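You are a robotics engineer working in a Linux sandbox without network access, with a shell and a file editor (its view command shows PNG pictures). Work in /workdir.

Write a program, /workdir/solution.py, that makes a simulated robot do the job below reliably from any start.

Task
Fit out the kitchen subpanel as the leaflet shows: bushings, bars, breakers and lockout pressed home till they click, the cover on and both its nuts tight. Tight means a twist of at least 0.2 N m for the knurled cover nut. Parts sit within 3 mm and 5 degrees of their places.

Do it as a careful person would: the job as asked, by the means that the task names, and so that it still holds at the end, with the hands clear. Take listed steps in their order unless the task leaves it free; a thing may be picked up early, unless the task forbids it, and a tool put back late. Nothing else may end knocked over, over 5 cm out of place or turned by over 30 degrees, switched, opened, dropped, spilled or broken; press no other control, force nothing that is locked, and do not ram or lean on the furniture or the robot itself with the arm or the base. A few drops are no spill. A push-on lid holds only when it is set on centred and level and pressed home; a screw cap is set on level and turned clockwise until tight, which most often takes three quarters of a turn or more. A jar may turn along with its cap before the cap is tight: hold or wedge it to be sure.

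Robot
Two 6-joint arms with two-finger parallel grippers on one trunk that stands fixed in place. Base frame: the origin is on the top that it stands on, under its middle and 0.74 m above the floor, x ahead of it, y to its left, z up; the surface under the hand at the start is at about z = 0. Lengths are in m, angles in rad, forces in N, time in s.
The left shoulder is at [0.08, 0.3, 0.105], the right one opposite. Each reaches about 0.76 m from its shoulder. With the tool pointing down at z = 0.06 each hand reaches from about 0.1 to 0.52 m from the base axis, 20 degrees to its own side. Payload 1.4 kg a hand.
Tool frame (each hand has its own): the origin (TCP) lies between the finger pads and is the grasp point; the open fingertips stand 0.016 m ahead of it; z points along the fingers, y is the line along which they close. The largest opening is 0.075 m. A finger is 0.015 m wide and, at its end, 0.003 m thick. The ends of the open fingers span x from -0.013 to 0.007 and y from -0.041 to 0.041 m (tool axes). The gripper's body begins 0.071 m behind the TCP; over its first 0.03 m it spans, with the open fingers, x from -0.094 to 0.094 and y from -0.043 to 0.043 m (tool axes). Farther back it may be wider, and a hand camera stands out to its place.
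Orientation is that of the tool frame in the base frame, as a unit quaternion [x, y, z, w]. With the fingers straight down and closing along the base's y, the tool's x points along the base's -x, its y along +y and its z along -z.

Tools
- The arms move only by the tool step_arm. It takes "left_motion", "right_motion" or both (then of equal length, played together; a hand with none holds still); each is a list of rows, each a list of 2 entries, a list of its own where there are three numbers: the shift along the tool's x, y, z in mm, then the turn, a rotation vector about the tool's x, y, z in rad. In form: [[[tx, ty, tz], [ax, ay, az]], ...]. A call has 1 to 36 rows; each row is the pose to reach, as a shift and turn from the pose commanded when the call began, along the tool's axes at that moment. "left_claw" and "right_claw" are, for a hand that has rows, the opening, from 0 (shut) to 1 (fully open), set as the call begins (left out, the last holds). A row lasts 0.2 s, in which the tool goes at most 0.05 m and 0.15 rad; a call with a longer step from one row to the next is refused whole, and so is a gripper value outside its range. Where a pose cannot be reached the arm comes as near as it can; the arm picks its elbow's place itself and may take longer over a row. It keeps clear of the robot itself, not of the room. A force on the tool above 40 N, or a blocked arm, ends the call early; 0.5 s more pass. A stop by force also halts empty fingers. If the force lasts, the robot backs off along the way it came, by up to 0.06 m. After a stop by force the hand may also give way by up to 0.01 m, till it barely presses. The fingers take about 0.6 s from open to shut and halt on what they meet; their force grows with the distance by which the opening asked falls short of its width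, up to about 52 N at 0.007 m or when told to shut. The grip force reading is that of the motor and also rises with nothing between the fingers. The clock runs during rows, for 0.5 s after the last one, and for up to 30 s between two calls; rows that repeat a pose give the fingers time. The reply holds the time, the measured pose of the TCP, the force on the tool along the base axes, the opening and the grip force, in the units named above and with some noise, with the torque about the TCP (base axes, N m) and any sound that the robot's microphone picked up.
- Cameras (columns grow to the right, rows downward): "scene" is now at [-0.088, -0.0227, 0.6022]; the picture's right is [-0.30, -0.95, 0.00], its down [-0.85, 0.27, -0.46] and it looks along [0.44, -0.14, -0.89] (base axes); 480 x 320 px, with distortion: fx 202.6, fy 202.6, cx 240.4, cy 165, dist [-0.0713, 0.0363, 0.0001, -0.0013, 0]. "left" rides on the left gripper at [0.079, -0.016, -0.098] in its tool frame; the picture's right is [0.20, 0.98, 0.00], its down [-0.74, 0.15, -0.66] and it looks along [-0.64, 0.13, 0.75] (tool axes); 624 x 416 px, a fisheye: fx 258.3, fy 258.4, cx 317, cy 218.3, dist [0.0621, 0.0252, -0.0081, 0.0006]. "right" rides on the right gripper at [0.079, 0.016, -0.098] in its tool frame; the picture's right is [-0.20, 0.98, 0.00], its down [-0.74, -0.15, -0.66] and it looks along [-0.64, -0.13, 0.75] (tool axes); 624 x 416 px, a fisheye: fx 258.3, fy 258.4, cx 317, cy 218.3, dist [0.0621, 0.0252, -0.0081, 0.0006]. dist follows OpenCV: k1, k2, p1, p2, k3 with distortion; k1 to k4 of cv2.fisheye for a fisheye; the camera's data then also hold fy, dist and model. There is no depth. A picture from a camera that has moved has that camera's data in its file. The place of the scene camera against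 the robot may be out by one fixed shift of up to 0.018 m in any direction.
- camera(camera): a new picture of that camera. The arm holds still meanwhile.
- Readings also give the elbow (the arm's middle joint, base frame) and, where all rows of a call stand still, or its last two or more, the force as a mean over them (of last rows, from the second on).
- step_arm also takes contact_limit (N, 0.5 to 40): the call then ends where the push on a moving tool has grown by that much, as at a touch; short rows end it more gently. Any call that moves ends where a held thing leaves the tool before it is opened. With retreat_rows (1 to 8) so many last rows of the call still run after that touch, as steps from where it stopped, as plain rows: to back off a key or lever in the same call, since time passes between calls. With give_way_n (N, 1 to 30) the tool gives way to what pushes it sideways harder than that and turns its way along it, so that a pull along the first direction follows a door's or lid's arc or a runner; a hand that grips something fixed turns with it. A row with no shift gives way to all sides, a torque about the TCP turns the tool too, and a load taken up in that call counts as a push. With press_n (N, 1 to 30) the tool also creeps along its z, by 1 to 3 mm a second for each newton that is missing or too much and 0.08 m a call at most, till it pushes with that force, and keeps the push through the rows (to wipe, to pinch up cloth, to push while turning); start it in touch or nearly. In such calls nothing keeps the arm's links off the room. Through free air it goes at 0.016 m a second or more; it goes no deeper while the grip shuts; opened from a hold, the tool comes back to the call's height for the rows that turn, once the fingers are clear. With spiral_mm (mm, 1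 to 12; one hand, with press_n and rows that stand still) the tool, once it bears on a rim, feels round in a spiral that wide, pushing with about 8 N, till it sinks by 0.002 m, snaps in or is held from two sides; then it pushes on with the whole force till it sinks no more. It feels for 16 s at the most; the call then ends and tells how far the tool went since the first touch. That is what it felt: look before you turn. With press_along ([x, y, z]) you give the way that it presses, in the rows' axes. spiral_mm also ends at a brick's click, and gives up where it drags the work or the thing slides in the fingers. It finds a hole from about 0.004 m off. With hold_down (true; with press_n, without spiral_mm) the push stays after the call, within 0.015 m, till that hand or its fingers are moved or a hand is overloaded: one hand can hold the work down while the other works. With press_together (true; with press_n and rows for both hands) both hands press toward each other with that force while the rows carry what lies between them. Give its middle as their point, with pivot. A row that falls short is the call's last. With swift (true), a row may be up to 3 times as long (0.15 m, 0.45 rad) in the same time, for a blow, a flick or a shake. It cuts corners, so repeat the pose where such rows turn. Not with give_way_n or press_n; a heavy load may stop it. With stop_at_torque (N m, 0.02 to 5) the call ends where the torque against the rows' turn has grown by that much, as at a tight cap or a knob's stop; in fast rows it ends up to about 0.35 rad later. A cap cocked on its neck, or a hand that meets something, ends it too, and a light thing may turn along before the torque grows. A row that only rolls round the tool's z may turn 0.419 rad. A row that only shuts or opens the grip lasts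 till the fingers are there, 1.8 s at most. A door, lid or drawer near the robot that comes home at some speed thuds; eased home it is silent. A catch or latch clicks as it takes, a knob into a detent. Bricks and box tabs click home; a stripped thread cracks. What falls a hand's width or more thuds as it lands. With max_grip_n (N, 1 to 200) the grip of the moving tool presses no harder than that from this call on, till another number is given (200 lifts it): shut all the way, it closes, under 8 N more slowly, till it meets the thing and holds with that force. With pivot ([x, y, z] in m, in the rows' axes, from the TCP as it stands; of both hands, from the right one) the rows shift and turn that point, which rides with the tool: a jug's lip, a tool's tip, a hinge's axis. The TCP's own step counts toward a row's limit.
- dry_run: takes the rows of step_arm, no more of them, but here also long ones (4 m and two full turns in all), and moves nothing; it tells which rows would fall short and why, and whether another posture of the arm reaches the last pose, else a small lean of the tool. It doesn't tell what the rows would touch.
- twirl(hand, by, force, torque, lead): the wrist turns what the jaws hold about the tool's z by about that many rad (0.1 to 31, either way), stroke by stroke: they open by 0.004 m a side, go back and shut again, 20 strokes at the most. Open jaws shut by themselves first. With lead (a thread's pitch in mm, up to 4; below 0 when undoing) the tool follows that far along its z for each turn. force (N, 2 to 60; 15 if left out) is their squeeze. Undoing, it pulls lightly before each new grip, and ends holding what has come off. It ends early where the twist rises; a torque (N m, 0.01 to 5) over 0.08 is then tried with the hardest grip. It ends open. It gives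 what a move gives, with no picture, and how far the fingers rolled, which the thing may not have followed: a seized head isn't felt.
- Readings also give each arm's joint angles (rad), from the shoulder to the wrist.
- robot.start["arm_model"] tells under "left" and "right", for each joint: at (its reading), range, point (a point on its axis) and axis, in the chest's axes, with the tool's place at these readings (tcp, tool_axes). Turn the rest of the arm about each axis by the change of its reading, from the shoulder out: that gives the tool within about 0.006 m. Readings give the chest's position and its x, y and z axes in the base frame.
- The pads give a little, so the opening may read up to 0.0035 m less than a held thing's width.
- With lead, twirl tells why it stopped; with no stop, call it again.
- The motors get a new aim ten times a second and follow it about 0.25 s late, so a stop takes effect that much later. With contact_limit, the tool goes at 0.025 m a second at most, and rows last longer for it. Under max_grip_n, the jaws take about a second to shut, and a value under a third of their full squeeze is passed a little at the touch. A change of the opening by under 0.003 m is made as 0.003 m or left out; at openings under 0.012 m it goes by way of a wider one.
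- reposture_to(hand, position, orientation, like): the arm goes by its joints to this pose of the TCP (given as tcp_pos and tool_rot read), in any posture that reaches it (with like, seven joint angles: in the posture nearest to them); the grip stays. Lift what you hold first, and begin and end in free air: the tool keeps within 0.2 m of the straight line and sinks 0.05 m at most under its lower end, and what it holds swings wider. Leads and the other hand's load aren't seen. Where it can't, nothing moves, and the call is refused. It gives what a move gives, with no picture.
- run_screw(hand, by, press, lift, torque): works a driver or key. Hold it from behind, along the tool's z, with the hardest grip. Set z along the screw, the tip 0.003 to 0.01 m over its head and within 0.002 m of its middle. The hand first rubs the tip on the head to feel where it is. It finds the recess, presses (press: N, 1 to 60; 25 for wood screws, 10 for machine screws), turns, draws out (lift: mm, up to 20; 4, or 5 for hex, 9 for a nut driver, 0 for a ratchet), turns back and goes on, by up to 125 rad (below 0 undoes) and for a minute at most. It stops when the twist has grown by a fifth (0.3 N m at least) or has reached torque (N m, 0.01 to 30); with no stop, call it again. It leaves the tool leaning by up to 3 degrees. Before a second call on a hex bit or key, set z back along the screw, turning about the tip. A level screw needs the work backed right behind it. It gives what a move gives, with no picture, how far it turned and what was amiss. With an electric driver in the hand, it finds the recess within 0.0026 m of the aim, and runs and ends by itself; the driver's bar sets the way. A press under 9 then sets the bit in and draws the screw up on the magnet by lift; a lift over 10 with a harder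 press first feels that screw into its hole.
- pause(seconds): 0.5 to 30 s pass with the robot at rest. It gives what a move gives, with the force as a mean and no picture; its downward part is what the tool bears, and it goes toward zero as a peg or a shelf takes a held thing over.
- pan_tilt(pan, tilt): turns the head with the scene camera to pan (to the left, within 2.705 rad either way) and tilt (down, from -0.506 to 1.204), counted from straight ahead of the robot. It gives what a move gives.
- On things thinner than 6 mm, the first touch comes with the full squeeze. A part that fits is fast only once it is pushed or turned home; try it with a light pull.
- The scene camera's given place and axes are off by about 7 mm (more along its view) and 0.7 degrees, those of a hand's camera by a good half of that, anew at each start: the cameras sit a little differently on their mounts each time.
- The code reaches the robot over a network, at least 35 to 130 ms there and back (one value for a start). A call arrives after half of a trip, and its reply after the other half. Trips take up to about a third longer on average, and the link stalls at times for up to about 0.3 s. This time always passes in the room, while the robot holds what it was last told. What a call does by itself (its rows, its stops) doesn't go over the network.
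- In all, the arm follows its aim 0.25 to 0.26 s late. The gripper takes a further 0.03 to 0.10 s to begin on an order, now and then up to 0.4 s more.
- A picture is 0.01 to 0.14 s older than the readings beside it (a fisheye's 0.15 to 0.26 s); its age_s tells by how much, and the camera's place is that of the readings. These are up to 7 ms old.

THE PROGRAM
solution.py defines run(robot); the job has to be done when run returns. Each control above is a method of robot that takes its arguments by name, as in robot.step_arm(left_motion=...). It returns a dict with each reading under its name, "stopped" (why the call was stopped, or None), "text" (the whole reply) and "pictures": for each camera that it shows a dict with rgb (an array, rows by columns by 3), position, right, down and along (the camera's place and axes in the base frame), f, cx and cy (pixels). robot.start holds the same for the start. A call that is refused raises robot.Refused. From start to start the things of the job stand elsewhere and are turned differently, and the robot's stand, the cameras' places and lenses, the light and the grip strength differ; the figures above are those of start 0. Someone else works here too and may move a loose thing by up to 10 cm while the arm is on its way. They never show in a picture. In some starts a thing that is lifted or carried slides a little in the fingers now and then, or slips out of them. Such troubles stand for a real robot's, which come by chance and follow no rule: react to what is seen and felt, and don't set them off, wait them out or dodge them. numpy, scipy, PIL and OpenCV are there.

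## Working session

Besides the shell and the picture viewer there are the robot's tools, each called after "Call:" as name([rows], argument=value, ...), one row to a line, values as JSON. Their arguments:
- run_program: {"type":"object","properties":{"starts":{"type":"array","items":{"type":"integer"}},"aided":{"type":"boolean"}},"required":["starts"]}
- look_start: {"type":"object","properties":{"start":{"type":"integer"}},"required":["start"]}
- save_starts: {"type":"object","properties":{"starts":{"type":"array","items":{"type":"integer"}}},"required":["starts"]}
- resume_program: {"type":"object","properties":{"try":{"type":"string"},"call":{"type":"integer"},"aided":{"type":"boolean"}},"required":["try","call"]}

Start 0 reads:
time: 0.0
left_tcp_pos: [0.398, 0.2971, 0.1318]
left_tool_rot: [-0.002, 1.0, -0.003, 0.001]
left_force: [0.4, -0.4, -0.8]
left_torque: [0.02, 0.0, 0.02]
left_width: 0.0751
left_grasp_force: 0.1
left_joint angles: [0.005, 0.433, 0.0, 1.267, 1.438, 1.566, 0.009]
left_elbow: [0.1911, 0.2991, 0.3449]
right_tcp_pos: [0.1858, -0.5287, 0.131]
right_tool_rot: [0.003, 1.0, -0.003, -0.001]
right_force: [0.3, 0.5, 0.3]
right_torque: [-0.02, 0.02, -0.01]
right_width: 0.0751
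right_grasp_force: 0.0
right_joint angles: [-0.929, 0.045, 0.0, 1.756, 1.337, 1.576, -0.923]
right_elbow: [0.0791, -0.3259, 0.369]
chest position: [0.0001, 0.0001, 0.105]
chest axes: [[1.0, 0.0, 0.0], [0.0, 1.0, 0.0], [0.0, 0.0, 1.0]]
head pan, tilt: [-0.305, 1.094]
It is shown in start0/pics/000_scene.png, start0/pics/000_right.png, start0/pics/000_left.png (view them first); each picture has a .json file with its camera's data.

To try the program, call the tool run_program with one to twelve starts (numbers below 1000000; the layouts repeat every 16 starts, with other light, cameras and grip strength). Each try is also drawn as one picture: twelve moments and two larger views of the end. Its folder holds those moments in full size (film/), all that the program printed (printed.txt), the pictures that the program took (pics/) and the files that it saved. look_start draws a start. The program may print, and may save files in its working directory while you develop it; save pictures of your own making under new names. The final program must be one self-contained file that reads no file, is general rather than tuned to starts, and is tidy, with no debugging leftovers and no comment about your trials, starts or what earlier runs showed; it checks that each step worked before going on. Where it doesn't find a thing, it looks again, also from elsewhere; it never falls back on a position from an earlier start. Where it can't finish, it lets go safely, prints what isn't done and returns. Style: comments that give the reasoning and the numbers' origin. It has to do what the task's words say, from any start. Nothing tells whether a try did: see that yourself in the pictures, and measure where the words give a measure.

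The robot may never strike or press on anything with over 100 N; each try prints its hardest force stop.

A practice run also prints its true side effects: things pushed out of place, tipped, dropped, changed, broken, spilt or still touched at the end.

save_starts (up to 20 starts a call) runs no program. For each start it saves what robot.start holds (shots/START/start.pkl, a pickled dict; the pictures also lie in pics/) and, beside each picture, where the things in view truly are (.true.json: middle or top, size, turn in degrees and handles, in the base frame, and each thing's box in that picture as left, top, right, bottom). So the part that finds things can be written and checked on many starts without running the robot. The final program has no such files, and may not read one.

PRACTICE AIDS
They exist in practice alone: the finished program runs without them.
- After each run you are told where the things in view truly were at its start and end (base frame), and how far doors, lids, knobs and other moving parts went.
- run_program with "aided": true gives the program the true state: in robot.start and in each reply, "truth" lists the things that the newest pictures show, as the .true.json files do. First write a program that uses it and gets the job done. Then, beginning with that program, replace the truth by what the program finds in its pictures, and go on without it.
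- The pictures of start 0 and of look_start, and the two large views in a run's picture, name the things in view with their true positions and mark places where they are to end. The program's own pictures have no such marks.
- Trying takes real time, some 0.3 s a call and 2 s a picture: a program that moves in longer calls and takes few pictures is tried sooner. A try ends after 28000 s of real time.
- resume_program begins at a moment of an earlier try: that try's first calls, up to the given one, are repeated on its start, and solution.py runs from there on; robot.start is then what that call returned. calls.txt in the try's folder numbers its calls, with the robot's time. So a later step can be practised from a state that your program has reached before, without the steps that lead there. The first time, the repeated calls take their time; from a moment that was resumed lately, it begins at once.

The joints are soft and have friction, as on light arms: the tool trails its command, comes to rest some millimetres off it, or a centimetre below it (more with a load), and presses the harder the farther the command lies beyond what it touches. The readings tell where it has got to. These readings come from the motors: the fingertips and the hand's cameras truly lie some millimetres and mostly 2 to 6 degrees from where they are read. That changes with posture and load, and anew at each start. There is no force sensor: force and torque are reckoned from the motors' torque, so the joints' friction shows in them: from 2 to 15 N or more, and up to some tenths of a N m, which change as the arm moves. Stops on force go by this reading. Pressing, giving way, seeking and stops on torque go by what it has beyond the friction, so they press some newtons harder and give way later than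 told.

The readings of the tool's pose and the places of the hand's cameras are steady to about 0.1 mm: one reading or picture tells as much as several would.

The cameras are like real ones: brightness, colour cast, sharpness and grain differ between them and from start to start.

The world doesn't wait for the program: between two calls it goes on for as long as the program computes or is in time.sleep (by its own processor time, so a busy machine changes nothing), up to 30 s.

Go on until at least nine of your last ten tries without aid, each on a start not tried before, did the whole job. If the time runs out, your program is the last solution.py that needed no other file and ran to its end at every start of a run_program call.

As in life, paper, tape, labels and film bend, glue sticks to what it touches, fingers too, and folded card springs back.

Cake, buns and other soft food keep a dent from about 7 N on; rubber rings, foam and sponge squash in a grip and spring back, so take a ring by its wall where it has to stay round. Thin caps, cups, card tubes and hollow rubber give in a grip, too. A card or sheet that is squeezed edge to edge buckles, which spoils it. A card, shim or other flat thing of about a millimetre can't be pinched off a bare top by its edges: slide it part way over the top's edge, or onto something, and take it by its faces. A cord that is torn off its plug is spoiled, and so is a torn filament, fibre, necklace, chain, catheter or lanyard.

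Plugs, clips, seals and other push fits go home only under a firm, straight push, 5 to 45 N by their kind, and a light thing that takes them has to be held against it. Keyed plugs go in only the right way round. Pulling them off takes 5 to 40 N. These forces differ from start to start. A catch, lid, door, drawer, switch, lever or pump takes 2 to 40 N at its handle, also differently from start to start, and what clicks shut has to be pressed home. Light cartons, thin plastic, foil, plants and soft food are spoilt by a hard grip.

```bash
cd /workdir; ls -laR . | head -50; for f in start0/pics/*.json; do echo $f; cat $f; echo; done; nproc; free -g; python3 -c "import cv2, scipy, numpy; print(cv2.__version__, scipy.__version__, numpy.__version__)"; pip list 2>/dev/null
```

```text
.:
total 16
drwxr-xr-x  4 agent agent 4096 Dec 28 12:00 .
drwxr-xr-x 22 root  root  4096 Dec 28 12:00 ..
drwxr-xr-x  2 agent agent 4096 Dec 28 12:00 pics
drwxr-xr-x  3 agent agent 4096 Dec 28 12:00 start0

./pics:
total 8
drwxr-xr-x 2 agent agent 4096 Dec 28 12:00 .
drwxr-xr-x 4 agent agent 4096 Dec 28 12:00 ..

./start0:
total 12
drwxr-xr-x 3 agent agent 4096 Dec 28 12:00 .
drwxr-xr-x 4 agent agent 4096 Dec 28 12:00 ..
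drwxr-xr-x 2 agent agent 4096 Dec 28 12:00 pics

./start0/pics:
total 984
drwxr-xr-x 2 agent agent   4096 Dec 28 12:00 .
drwxr-xr-x 3 agent agent   4096 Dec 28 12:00 ..
-rw-r--r-- 1 agent agent    274 Jan  1  1970 000_left.json
-rw-r--r-- 1 agent agent 372847 Jan  1  1970 000_left.png
-rw-r--r-- 1 agent agent    276 Jan  1  1970 000_right.json
-rw-r--r-- 1 agent agent 357997 Jan  1  1970 000_right.png
-rw-r--r-- 1 agent agent    277 Jan  1  1970 000_scene.json
-rw-r--r-- 1 agent agent 249799 Jan  1  1970 000_scene.png
start0/pics/000_left.json
{"position": [0.3192, 0.2815, 0.2291], "right": [-0.2051, 0.9787, -0.006], "down": [0.7368, 0.1584, 0.6573], "along": [0.6443, 0.1303, -0.7536], "f": 258.3, "cx": 317.0, "cy": 218.3, "fy": 258.4, "dist": [0.0621, 0.0252, -0.0081, 0.0006], "model": "fisheye", "age_s": 0.212}
start0/pics/000_right.json
{"position": [0.1083, -0.512, 0.2287], "right": [0.2089, 0.9779, -0.0068], "down": [0.7389, -0.1533, 0.6562], "along": [0.6407, -0.1421, -0.7545], "f": 258.3, "cx": 317.0, "cy": 218.3, "fy": 258.4, "dist": [0.0621, 0.0252, -0.0081, 0.0006], "model": "fisheye", "age_s": 0.228}
start0/pics/000_scene.json
{"position": [-0.088, -0.0227, 0.6022], "right": [-0.3006, -0.9537, 0.0], "down": [-0.8477, 0.2672, -0.4582], "along": [0.437, -0.1378, -0.8888], "f": 202.6, "cx": 240.4, "cy": 165.0, "fy": 202.6, "dist": [-0.0713, 0.0363, 0.0001, -0.0013, 0], "model": "radial", "age_s": 0.03}
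2
               total        used        free      shared  buff/cache   available
Mem:               3           0           3           0           0           3
Swap:              0           0           0
4.12.0 1.16.1 2.3.5
```

View /workdir/start0/pics/000_scene.png

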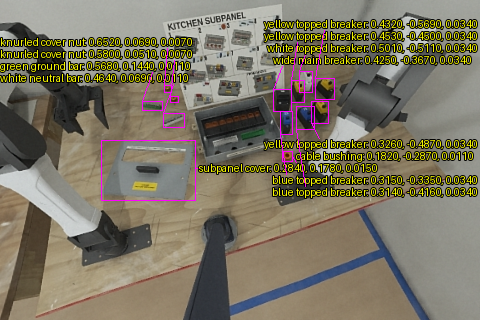

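View /workdir/start0/pics/000_right.png

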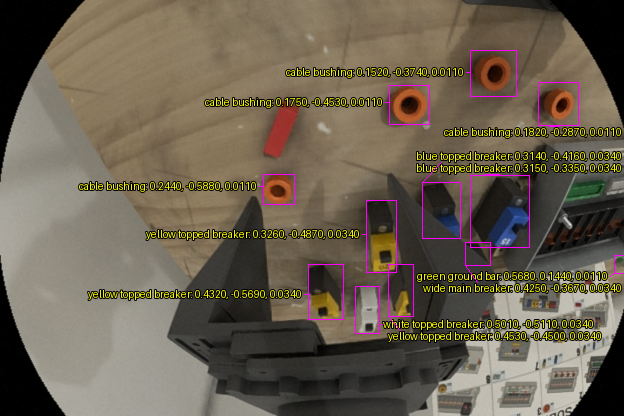

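View /workdir/start0/pics/000_left.png

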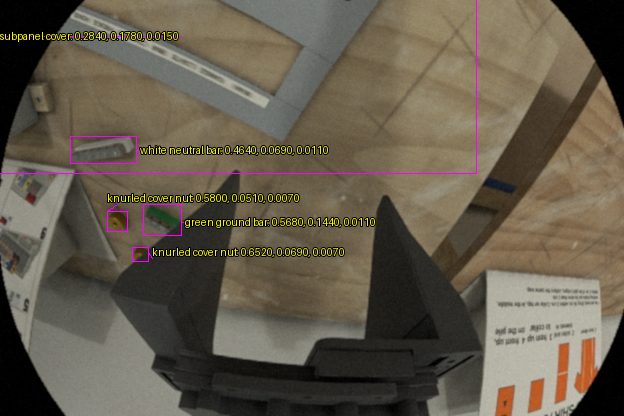

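Call:
save_starts(starts=[0,1,2,3,4,5,6,7,8,9,10,11,12,13,14,15])

```text
shots/0: start.pkl, pics/000_scene.true.json, pics/000_right.true.json, pics/000_left.true.json
shots/1: start.pkl, pics/000_scene.true.json, pics/000_right.true.json, pics/000_left.true.json
shots/2: start.pkl, pics/000_scene.true.json, pics/000_right.true.json, pics/000_left.true.json
shots/3: start.pkl, pics/000_scene.true.json, pics/000_right.true.json, pics/000_left.true.json
shots/4: start.pkl, pics/000_scene.true.json, pics/000_right.true.json, pics/000_left.true.json
shots/5: start.pkl, pics/000_scene.true.json, pics/000_right.true.json, pics/000_left.true.json
shots/6: start.pkl, pics/000_scene.true.json, pics/000_right.true.json, pics/000_left.true.json
shots/7: start.pkl, pics/000_scene.true.json, pics/000_right.true.json, pics/000_left.true.json
shots/8: start.pkl, pics/000_scene.true.json, pics/000_right.true.json, pics/000_left.true.json
shots/9: start.pkl, pics/000_scene.true.json, pics/000_right.true.json, pics/000_left.true.json
shots/10: start.pkl, pics/000_scene.true.json, pics/000_right.true.json, pics/000_left.true.json
shots/11: start.pkl, pics/000_scene.true.json, pics/000_right.true.json, pics/000_left.true.json
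shots/12: start.pkl, pics/000_scene.true.json, pics/000_right.true.json, pics/000_left.true.json
shots/13: start.pkl, pics/000_scene.true.json, pics/000_right.true.json, pics/000_left.true.json
shots/14: start.pkl, pics/000_scene.true.json, pics/000_right.true.json, pics/000_left.true.json
shots/15: start.pkl, pics/000_scene.true.json, pics/000_right.true.json, pics/000_left.true.json
```

Call:
look_start(start=1)

```text
time: 0.0
left_tcp_pos: [0.3976, 0.2972, 0.1327]
left_tool_rot: [-0.003, 1.0, -0.003, 0.0]
left_force: [-0.5, -0.1, -0.3]
left_torque: [-0.02, 0.01, 0.01]
left_width: 0.075
left_grasp_force: 0.1
left_joint angles: [0.003, 0.435, 0.0, 1.262, 1.445, 1.566, 0.009]
left_elbow: [0.1908, 0.299, 0.3439]
right_tcp_pos: [0.1525, -0.5543, 0.1287]
right_tool_rot: [-0.004, 1.0, -0.003, -0.002]
right_force: [-1.0, -0.1, 0.4]
right_torque: [0.0, -0.02, -0.04]
right_width: 0.075
right_grasp_force: 0.1
right_joint angles: [-1.075, 0.058, 0.0, 1.752, 1.328, 1.576, -1.082]
right_elbow: [0.077, -0.331, 0.3691]
chest position: [-0.0, -0.0, 0.1051]
chest axes: [[1.0, 0.0, 0.0], [0.0, 1.0, 0.0], [0.0, 0.0, 1.0]]
head pan, tilt: [-0.206, 0.958]
pictures: runs/002_start1/pics/000_scene.png, runs/002_start1/pics/000_right.png, runs/002_start1/pics/000_left.png
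```

```bash
cd /workdir; mkdir -p tmp; python3 -c "
import cv2, numpy as np, pickle
ims=[]
for s in range(16):
    d=pickle.load(open(f'shots/{s}/start.pkl','rb'))
    ims.append(d['pictures']['scene']['rgb'][:,:,::-1])
for k in range(4):
    a=[cv2.resize(i,None,fx=2,fy=2,interpolation=cv2.INTER_CUBIC) for i in ims[4*k:4*k+4]]
    cv2.imwrite(f'tmp/sc{k}.png',np.vstack([np.hstack(a[:2]),np.hstack(a[2:])]))
d=pickle.load(open(f'shots/0/start.pkl','rb'))
cv2.imwrite('tmp/a.png',cv2.resize(ims[0][0:210,90:350],None,fx=5,fy=5,interpolation=cv2.INTER_CUBIC))
"
```

```text
(no output)
```

View /workdir/tmp/a.png

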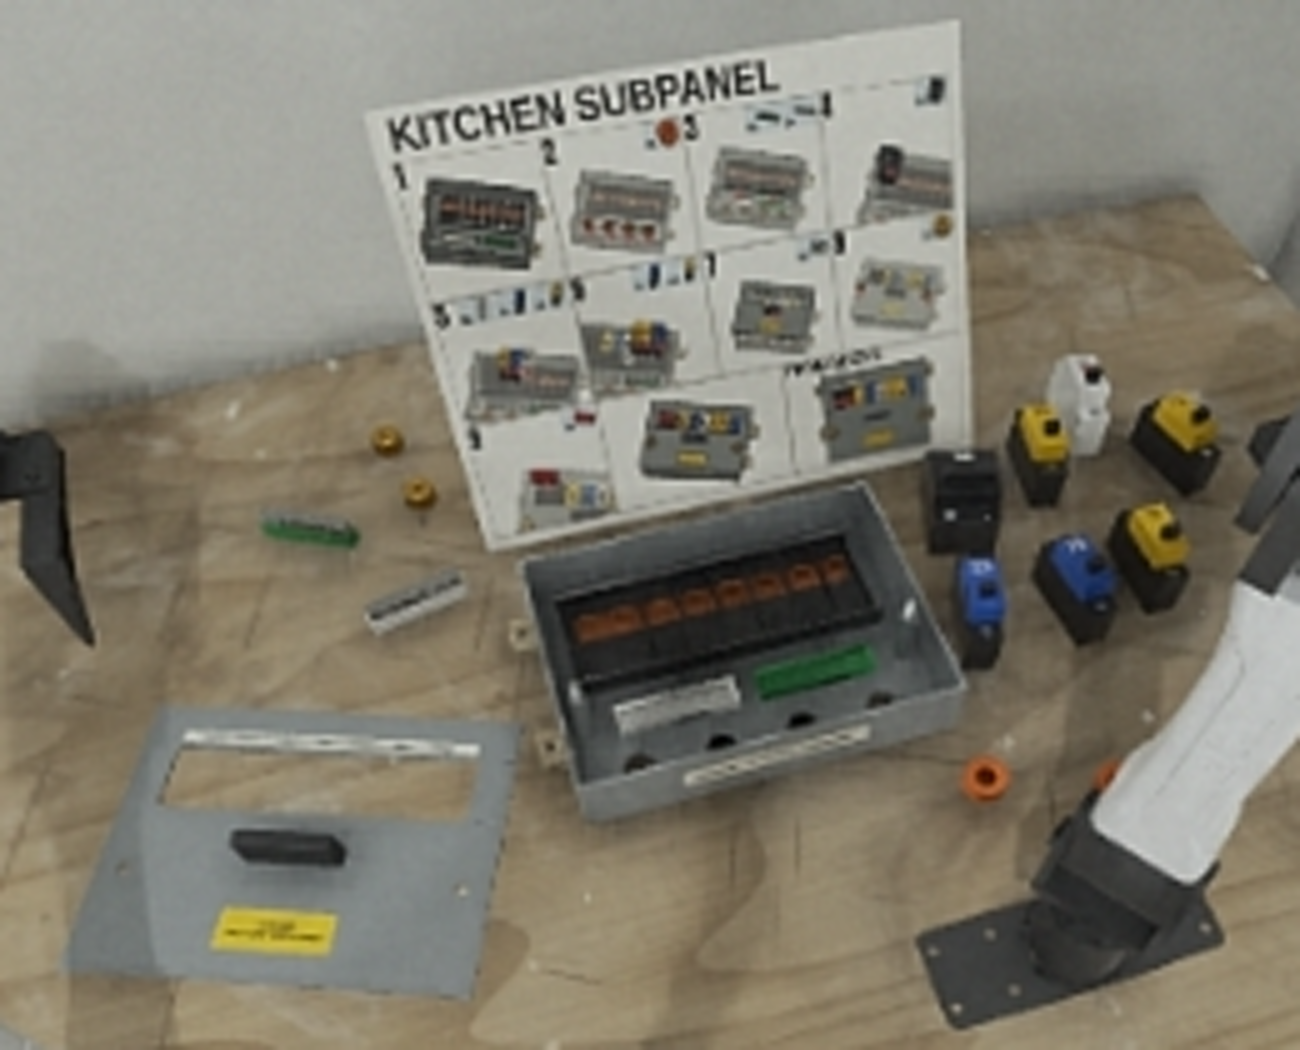

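View /workdir/tmp/sc0.png

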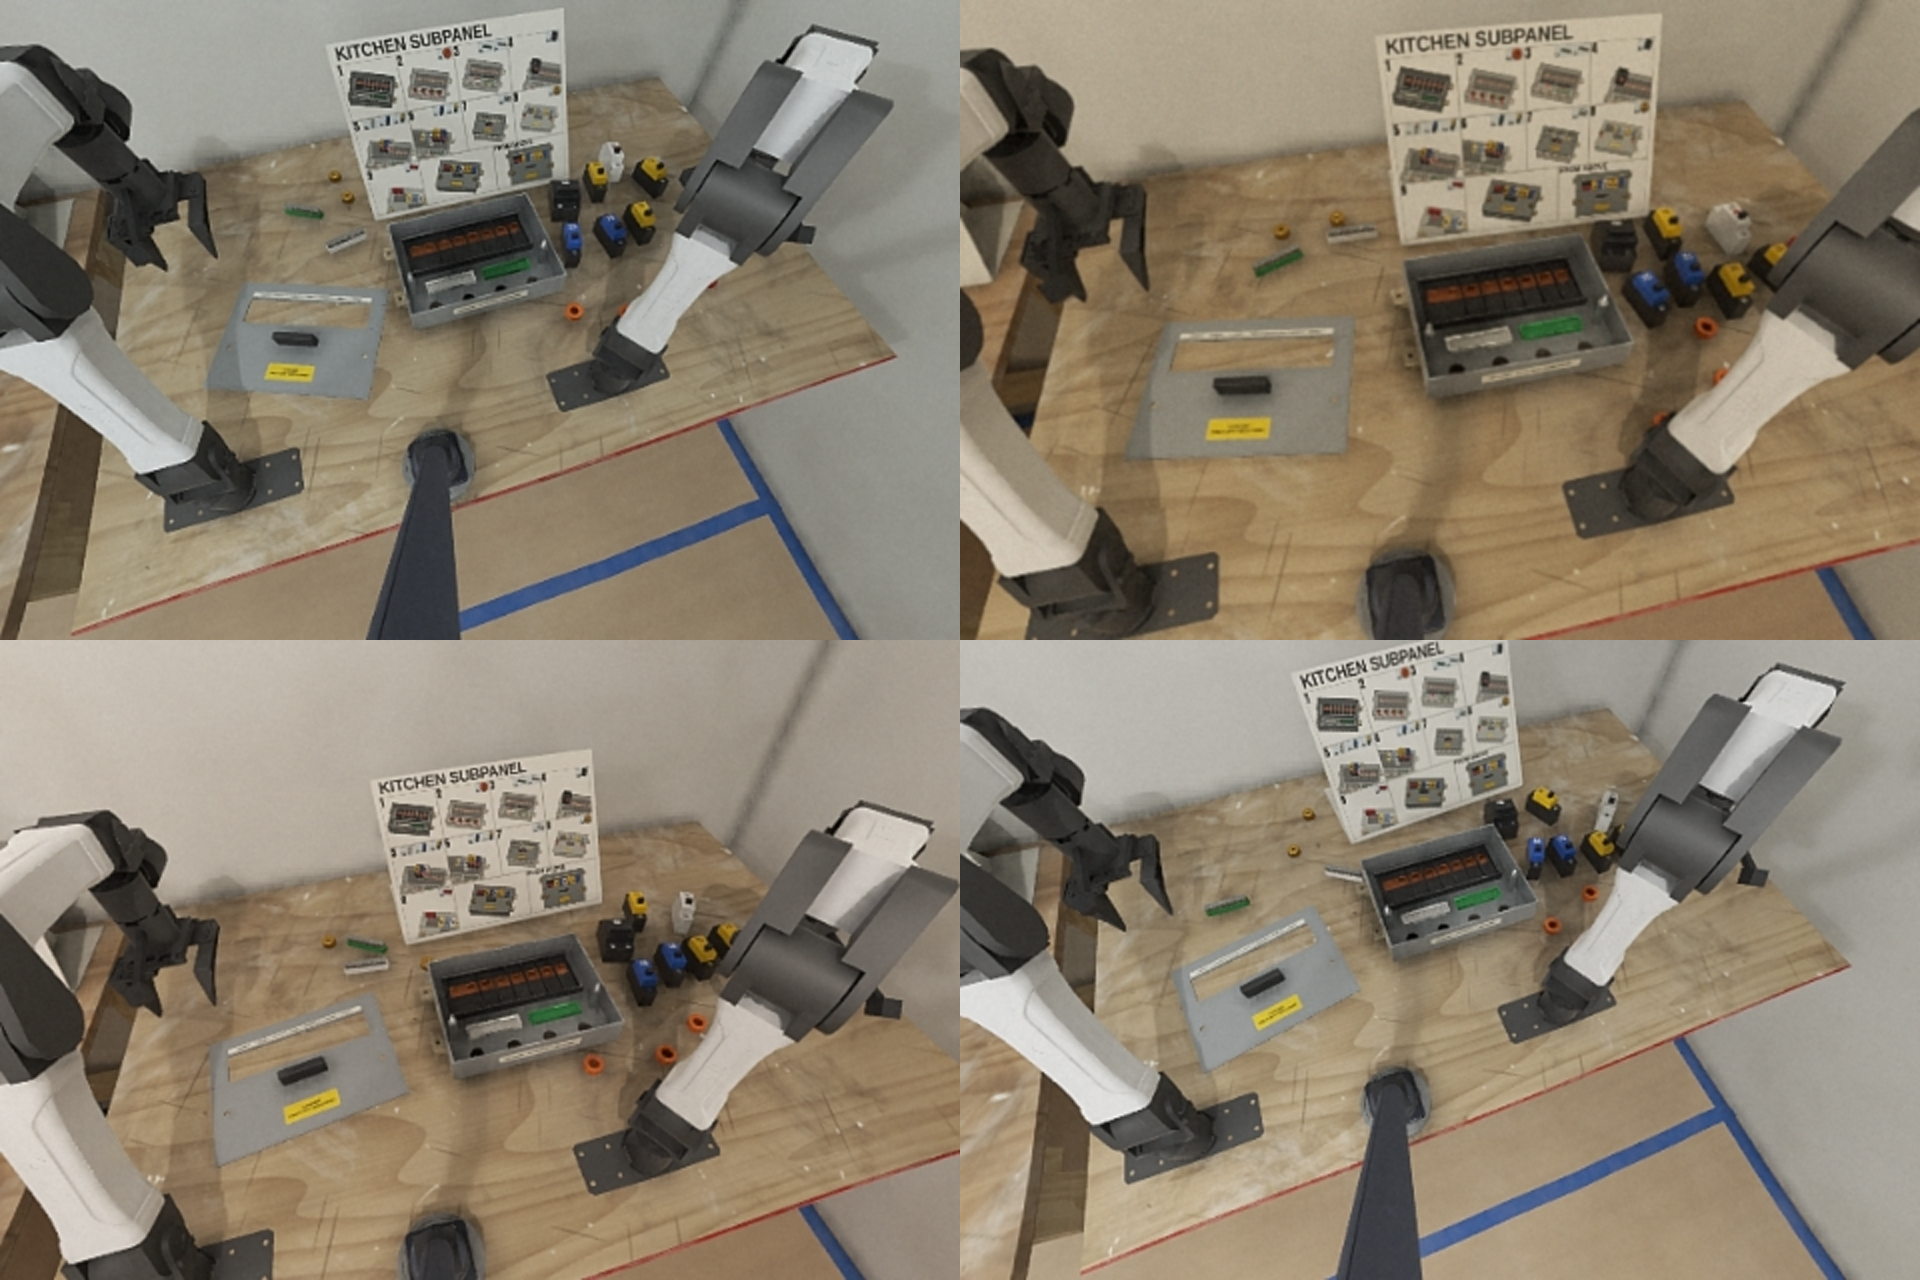

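View /workdir/runs/002_start1/pics/000_scene.png

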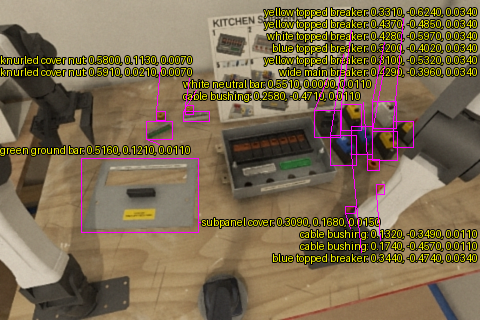

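```bash
cd /workdir; python3 -c "
import json,pickle
for s in range(16):
    t=json.load(open(f'shots/{s}/pics/000_scene.true.json'))
    d=pickle.load(open(f'shots/{s}/start.pkl','rb'))
    print(s, d['right_tcp_pos'], d['left_tcp_pos'], d['head pan, tilt'], d['pictures']['scene']['f'], d['pictures']['scene']['position'], d['pictures']['right']['f'], d['pictures']['left']['f'])
    print('   ', '; '.join(f\"{''.join(w[0] for w in x['name'].split())} {x['centre'][0]:.3f} {x['centre'][1]:.3f} {x['yaw']:.0f}\" for x in t['things']))
"; ls -R runs
```

```text
0 [0.1858, -0.5287, 0.131] [0.398, 0.2971, 0.1318] [-0.305, 1.094] 202.6 [-0.088  -0.0227  0.6022] 258.3 258.3
    sc 0.284 0.178 -111; cb 0.182 -0.287 -65; cb 0.152 -0.374 -94; cb 0.175 -0.453 -76; cb 0.244 -0.588 -120; wnb 0.464 0.069 -77; ggb 0.568 0.144 -119; wmb 0.425 -0.367 -106; ytb 0.326 -0.487 -91; btb 0.315 -0.335 -105; wtb 0.501 -0.511 -99; ytb 0.453 -0.450 -99; ytb 0.432 -0.569 -78; btb 0.314 -0.416 -86; kcn 0.580 0.051 -98; kcn 0.652 0.069 -125
1 [0.1525, -0.5543, 0.1287] [0.3976, 0.2972, 0.1327] [-0.206, 0.958] 263.9 [-0.0746 -0.0178  0.6133] 258.3 258.3
    sc 0.309 0.168 -99; cb 0.132 -0.349 -78; cb 0.258 -0.471 -60; cb 0.174 -0.457 -54; cb 0.147 -0.527 -93; wnb 0.551 0.000 -91; ggb 0.516 0.121 -68; wmb 0.429 -0.396 -102; ytb 0.310 -0.532 -92; btb 0.320 -0.402 -79; wtb 0.428 -0.597 -86; ytb 0.437 -0.485 -92; ytb 0.331 -0.624 -77; btb 0.344 -0.474 -97; kcn 0.591 0.021 -58; kcn 0.580 0.113 -110
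2 [0.1614, -0.5387, 0.1311] [0.399, 0.2973, 0.1154] [-0.264, 0.864] 222.8 [-0.0688 -0.0246  0.6219] 258.3 258.3
    sc 0.315 0.158 -81; cb 0.197 -0.277 -120; cb 0.182 -0.394 -117; cb 0.221 -0.474 -79; cb 0.150 -0.520 -103; wnb 0.498 0.040 -95; ggb 0.554 0.035 -121; wmb 0.425 -0.422 -105; ytb 0.343 -0.551 -90; btb 0.320 -0.422 -100; wtb 0.460 -0.590 -117; ytb 0.487 -0.496 -104; ytb 0.358 -0.624 -91; btb 0.343 -0.492 -100; kcn 0.474 -0.070 -80; kcn 0.582 0.106 -76
3 [0.1684, -0.5352, 0.1315] [0.3998, 0.2976, 0.1092] [-0.342, 1.124] 194.7 [-0.0914 -0.0244  0.6001] 258.3 258.3
    sc 0.279 0.160 -79; cb 0.199 -0.358 -83; cb 0.172 -0.460 -80; cb 0.241 -0.462 -70; cb 0.170 -0.535 -72; wnb 0.456 -0.031 -124; ggb 0.460 0.202 -90; wmb 0.471 -0.376 -97; ytb 0.323 -0.524 -87; btb 0.351 -0.394 -115; wtb 0.418 -0.603 -129; ytb 0.476 -0.479 -66; ytb 0.322 -0.596 -89; btb 0.338 -0.449 -91; kcn 0.554 0.054 -120; kcn 0.649 0.005 -60
4 [0.1632, -0.5369, 0.1312] [0.3989, 0.2977, 0.1329] [-0.325, 1.025] 261.6 [-0.0825 -0.0262  0.6077] 258.3 258.3
    sc 0.322 0.167 -79; cb 0.264 -0.354 -123; cb 0.198 -0.455 -104; cb 0.138 -0.484 -109; cb 0.115 -0.579 -109; wnb 0.568 -0.056 -92; ggb 0.550 0.124 -116; wmb 0.429 -0.431 -101; ytb 0.323 -0.540 -94; btb 0.320 -0.414 -83; wtb 0.427 -0.581 -110; ytb 0.426 -0.517 -101; ytb 0.327 -0.596 -86; btb 0.314 -0.484 -69; kcn 0.600 0.038 -62; kcn 0.675 0.028 -54
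5 [0.1621, -0.5388, 0.1312] [0.3978, 0.2972, 0.1321] [-0.182, 1.084] 219.4 [-0.0849 -0.0138  0.603 ] 258.3 258.3
    sc 0.280 0.171 -75; cb 0.219 -0.399 -111; cb 0.230 -0.470 -58; cb 0.153 -0.475 -101; cb 0.251 -0.619 -96; wnb 0.537 0.033 -79; ggb 0.553 0.131 -83; wmb 0.421 -0.405 -101; ytb 0.311 -0.535 -98; btb 0.314 -0.417 -92; wtb 0.473 -0.602 -65; ytb 0.431 -0.519 -80; ytb 0.374 -0.630 -108; btb 0.335 -0.485 -95; kcn 0.448 0.110 -95; kcn 0.664 0.026 -89
6 [0.0855, -0.6421, 0.1321] [0.3983, 0.2975, 0.1321] [-0.539, 1.1] 257.7 [-0.0956 -0.0385  0.6018] 258.3 258.3
    sc 0.214 -0.046 -114; cb 0.225 -0.486 -91; cb 0.181 -0.550 -91; cb 0.144 -0.624 -125; cb 0.222 -0.720 -72; wnb 0.537 -0.105 -87; ggb 0.424 0.114 -73; wmb 0.425 -0.501 -102; ytb 0.327 -0.629 -87; btb 0.321 -0.517 -89; wtb 0.423 -0.717 -101; ytb 0.424 -0.614 -97; ytb 0.316 -0.683 -91; btb 0.332 -0.567 -88; kcn 0.456 -0.164 -78; kcn 0.596 -0.024 -129
7 [0.1694, -0.5354, 0.1314] [0.3985, 0.297, 0.1167] [-0.339, 0.951] 217.1 [-0.0772 -0.0291  0.614 ] 258.3 258.3
    sc 0.287 0.161 -79; cb 0.187 -0.324 -74; cb 0.144 -0.463 -127; cb 0.209 -0.536 -109; cb 0.146 -0.598 -80; wnb 0.459 0.027 -112; ggb 0.537 0.121 -69; wmb 0.453 -0.392 -79; ytb 0.336 -0.531 -101; btb 0.328 -0.377 -58; wtb 0.455 -0.598 -87; ytb 0.470 -0.458 -87; ytb 0.433 -0.530 -83; btb 0.376 -0.470 -95; kcn 0.595 -0.028 -122; kcn 0.572 0.050 -102
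8 [0.162, -0.5369, 0.1307] [0.3993, 0.2976, 0.1254] [-0.178, 0.927] 244.0 [-0.0716 -0.0159  0.6162] 258.3 258.3
    sc 0.274 0.170 -100; cb 0.333 -0.380 -69; cb 0.166 -0.358 -105; cb 0.238 -0.460 -80; cb 0.209 -0.567 -98; wnb 0.511 0.040 -89; ggb 0.565 0.031 -120; wmb 0.428 -0.432 -84; ytb 0.323 -0.527 -86; btb 0.334 -0.427 -91; wtb 0.457 -0.560 -81; ytb 0.530 -0.509 -95; ytb 0.337 -0.639 -105; btb 0.319 -0.472 -89; kcn 0.506 -0.057 -76; kcn 0.599 0.125 -76
9 [0.1631, -0.5374, 0.1313] [0.3967, 0.2974, 0.1321] [-0.258, 0.942] 224.1 [-0.0744 -0.0226  0.6147] 258.3 258.3
    sc 0.282 0.168 -119; cb 0.329 -0.364 -82; cb 0.235 -0.474 -65; cb 0.161 -0.448 -118; cb 0.191 -0.571 -114; wnb 0.481 -0.044 -67; ggb 0.538 0.146 -114; wmb 0.441 -0.404 -52; ytb 0.310 -0.525 -104; btb 0.323 -0.424 -88; wtb 0.421 -0.584 -61; ytb 0.426 -0.502 -84; ytb 0.309 -0.596 -91; btb 0.191 -0.342 -68; kcn 0.547 0.022 -66; kcn 0.606 0.035 -64
10 [0.1821, -0.5303, 0.1311] [0.3986, 0.2971, 0.132] [-0.192, 0.949] 214.6 [-0.0737 -0.0167  0.614 ] 258.3 258.3
    sc 0.265 0.205 -73; cb 0.175 -0.310 -88; cb 0.139 -0.417 -79; cb 0.121 -0.491 -89; cb 0.244 -0.533 -53; wnb 0.442 0.103 -70; ggb 0.464 0.200 -91; wmb 0.378 -0.351 -98; ytb 0.261 -0.469 -95; btb 0.271 -0.355 -92; wtb 0.457 -0.513 -96; ytb 0.401 -0.429 -87; ytb 0.340 -0.550 -87; btb 0.259 -0.398 -89; kcn 0.400 -0.019 -101; kcn 0.549 0.175 -118
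11 [0.1688, -0.5341, 0.1313] [0.3984, 0.2975, 0.1237] [-0.202, 0.956] 244.3 [-0.0744 -0.0176  0.6134] 258.3 258.3
    sc 0.270 0.202 -86; cb 0.162 -0.234 -86; cb 0.261 -0.362 -81; cb 0.157 -0.465 -85; cb 0.240 -0.548 -113; wnb 0.421 0.047 -97; ggb 0.504 0.088 -114; wmb 0.440 -0.365 -67; ytb 0.314 -0.496 -85; btb 0.336 -0.377 -95; wtb 0.426 -0.568 -61; ytb 0.423 -0.470 -103; ytb 0.331 -0.568 -88; btb 0.322 -0.442 -89; kcn 0.607 -0.021 -111; kcn 0.561 0.064 -67
12 [0.1636, -0.5378, 0.131] [0.3991, 0.2972, 0.1315] [-0.244, 1.016] 255.1 [-0.0801 -0.02    0.6084] 258.3 258.3
    sc 0.273 0.156 -92; cb 0.212 -0.356 -84; cb 0.167 -0.427 -66; cb 0.121 -0.500 -59; cb 0.297 -0.642 -66; wnb 0.428 0.112 -74; ggb 0.448 0.220 -57; wmb 0.434 -0.409 -96; ytb 0.325 -0.534 -101; btb 0.335 -0.421 -74; wtb 0.513 -0.577 -76; ytb 0.444 -0.490 -98; ytb 0.356 -0.590 -92; btb 0.336 -0.484 -87; kcn 0.432 0.025 -81; kcn 0.677 0.020 -124
13 [0.1608, -0.539, 0.1319] [0.3967, 0.2976, 0.1331] [-0.293, 1.023] 260.2 [-0.0817 -0.0236  0.6078] 258.3 258.3
    sc 0.268 0.164 -99; cb 0.196 -0.365 -93; cb 0.198 -0.465 -55; cb 0.178 -0.518 -90; cb 0.196 -0.596 -124; wnb 0.549 0.016 -68; ggb 0.520 0.129 -95; wmb 0.435 -0.398 -72; ytb 0.332 -0.543 -77; btb 0.310 -0.380 -86; wtb 0.549 -0.561 -89; ytb 0.422 -0.482 -106; ytb 0.413 -0.613 -83; btb 0.318 -0.474 -100; kcn 0.428 0.120 -56; kcn 0.620 0.009 -82
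14 [0.1659, -0.5374, 0.1314] [0.3989, 0.2971, 0.1317] [-0.183, 0.798] 200.1 [-0.0625 -0.018   0.6284] 258.3 258.3
    sc 0.331 0.175 -102; cb 0.151 -0.306 -120; cb 0.292 -0.385 -117; cb 0.190 -0.494 -109; cb 0.243 -0.551 -110; wnb 0.486 0.052 -91; ggb 0.539 0.159 -125; wmb 0.470 -0.326 -88; ytb 0.317 -0.531 -84; btb 0.378 -0.411 -104; wtb 0.447 -0.598 -103; ytb 0.439 -0.496 -76; ytb 0.350 -0.606 -117; btb 0.341 -0.465 -96; kcn 0.619 0.015 -67; kcn 0.531 0.040 -117
15 [0.1612, -0.5388, 0.1313] [0.3992, 0.2973, 0.1139] [-0.372, 0.972] 192.0 [-0.0799 -0.0314  0.612 ] 258.3 258.3
    sc 0.318 0.161 -78; cb 0.143 -0.360 -103; cb 0.153 -0.461 -69; cb 0.233 -0.448 -88; cb 0.223 -0.611 -104; wnb 0.525 0.014 -116; ggb 0.475 0.071 -92; wmb 0.428 -0.409 -70; ytb 0.334 -0.532 -82; btb 0.311 -0.395 -99; wtb 0.502 -0.579 -94; ytb 0.452 -0.532 -89; ytb 0.338 -0.636 -72; btb 0.323 -0.478 -91; kcn 0.443 -0.093 -86; kcn 0.602 0.071 -116
runs:
002_start1

runs/002_start1:
pics

runs/002_start1/pics:
000_left.json
000_left.png
000_right.json
000_right.png
000_scene.json
000_scene.png
```

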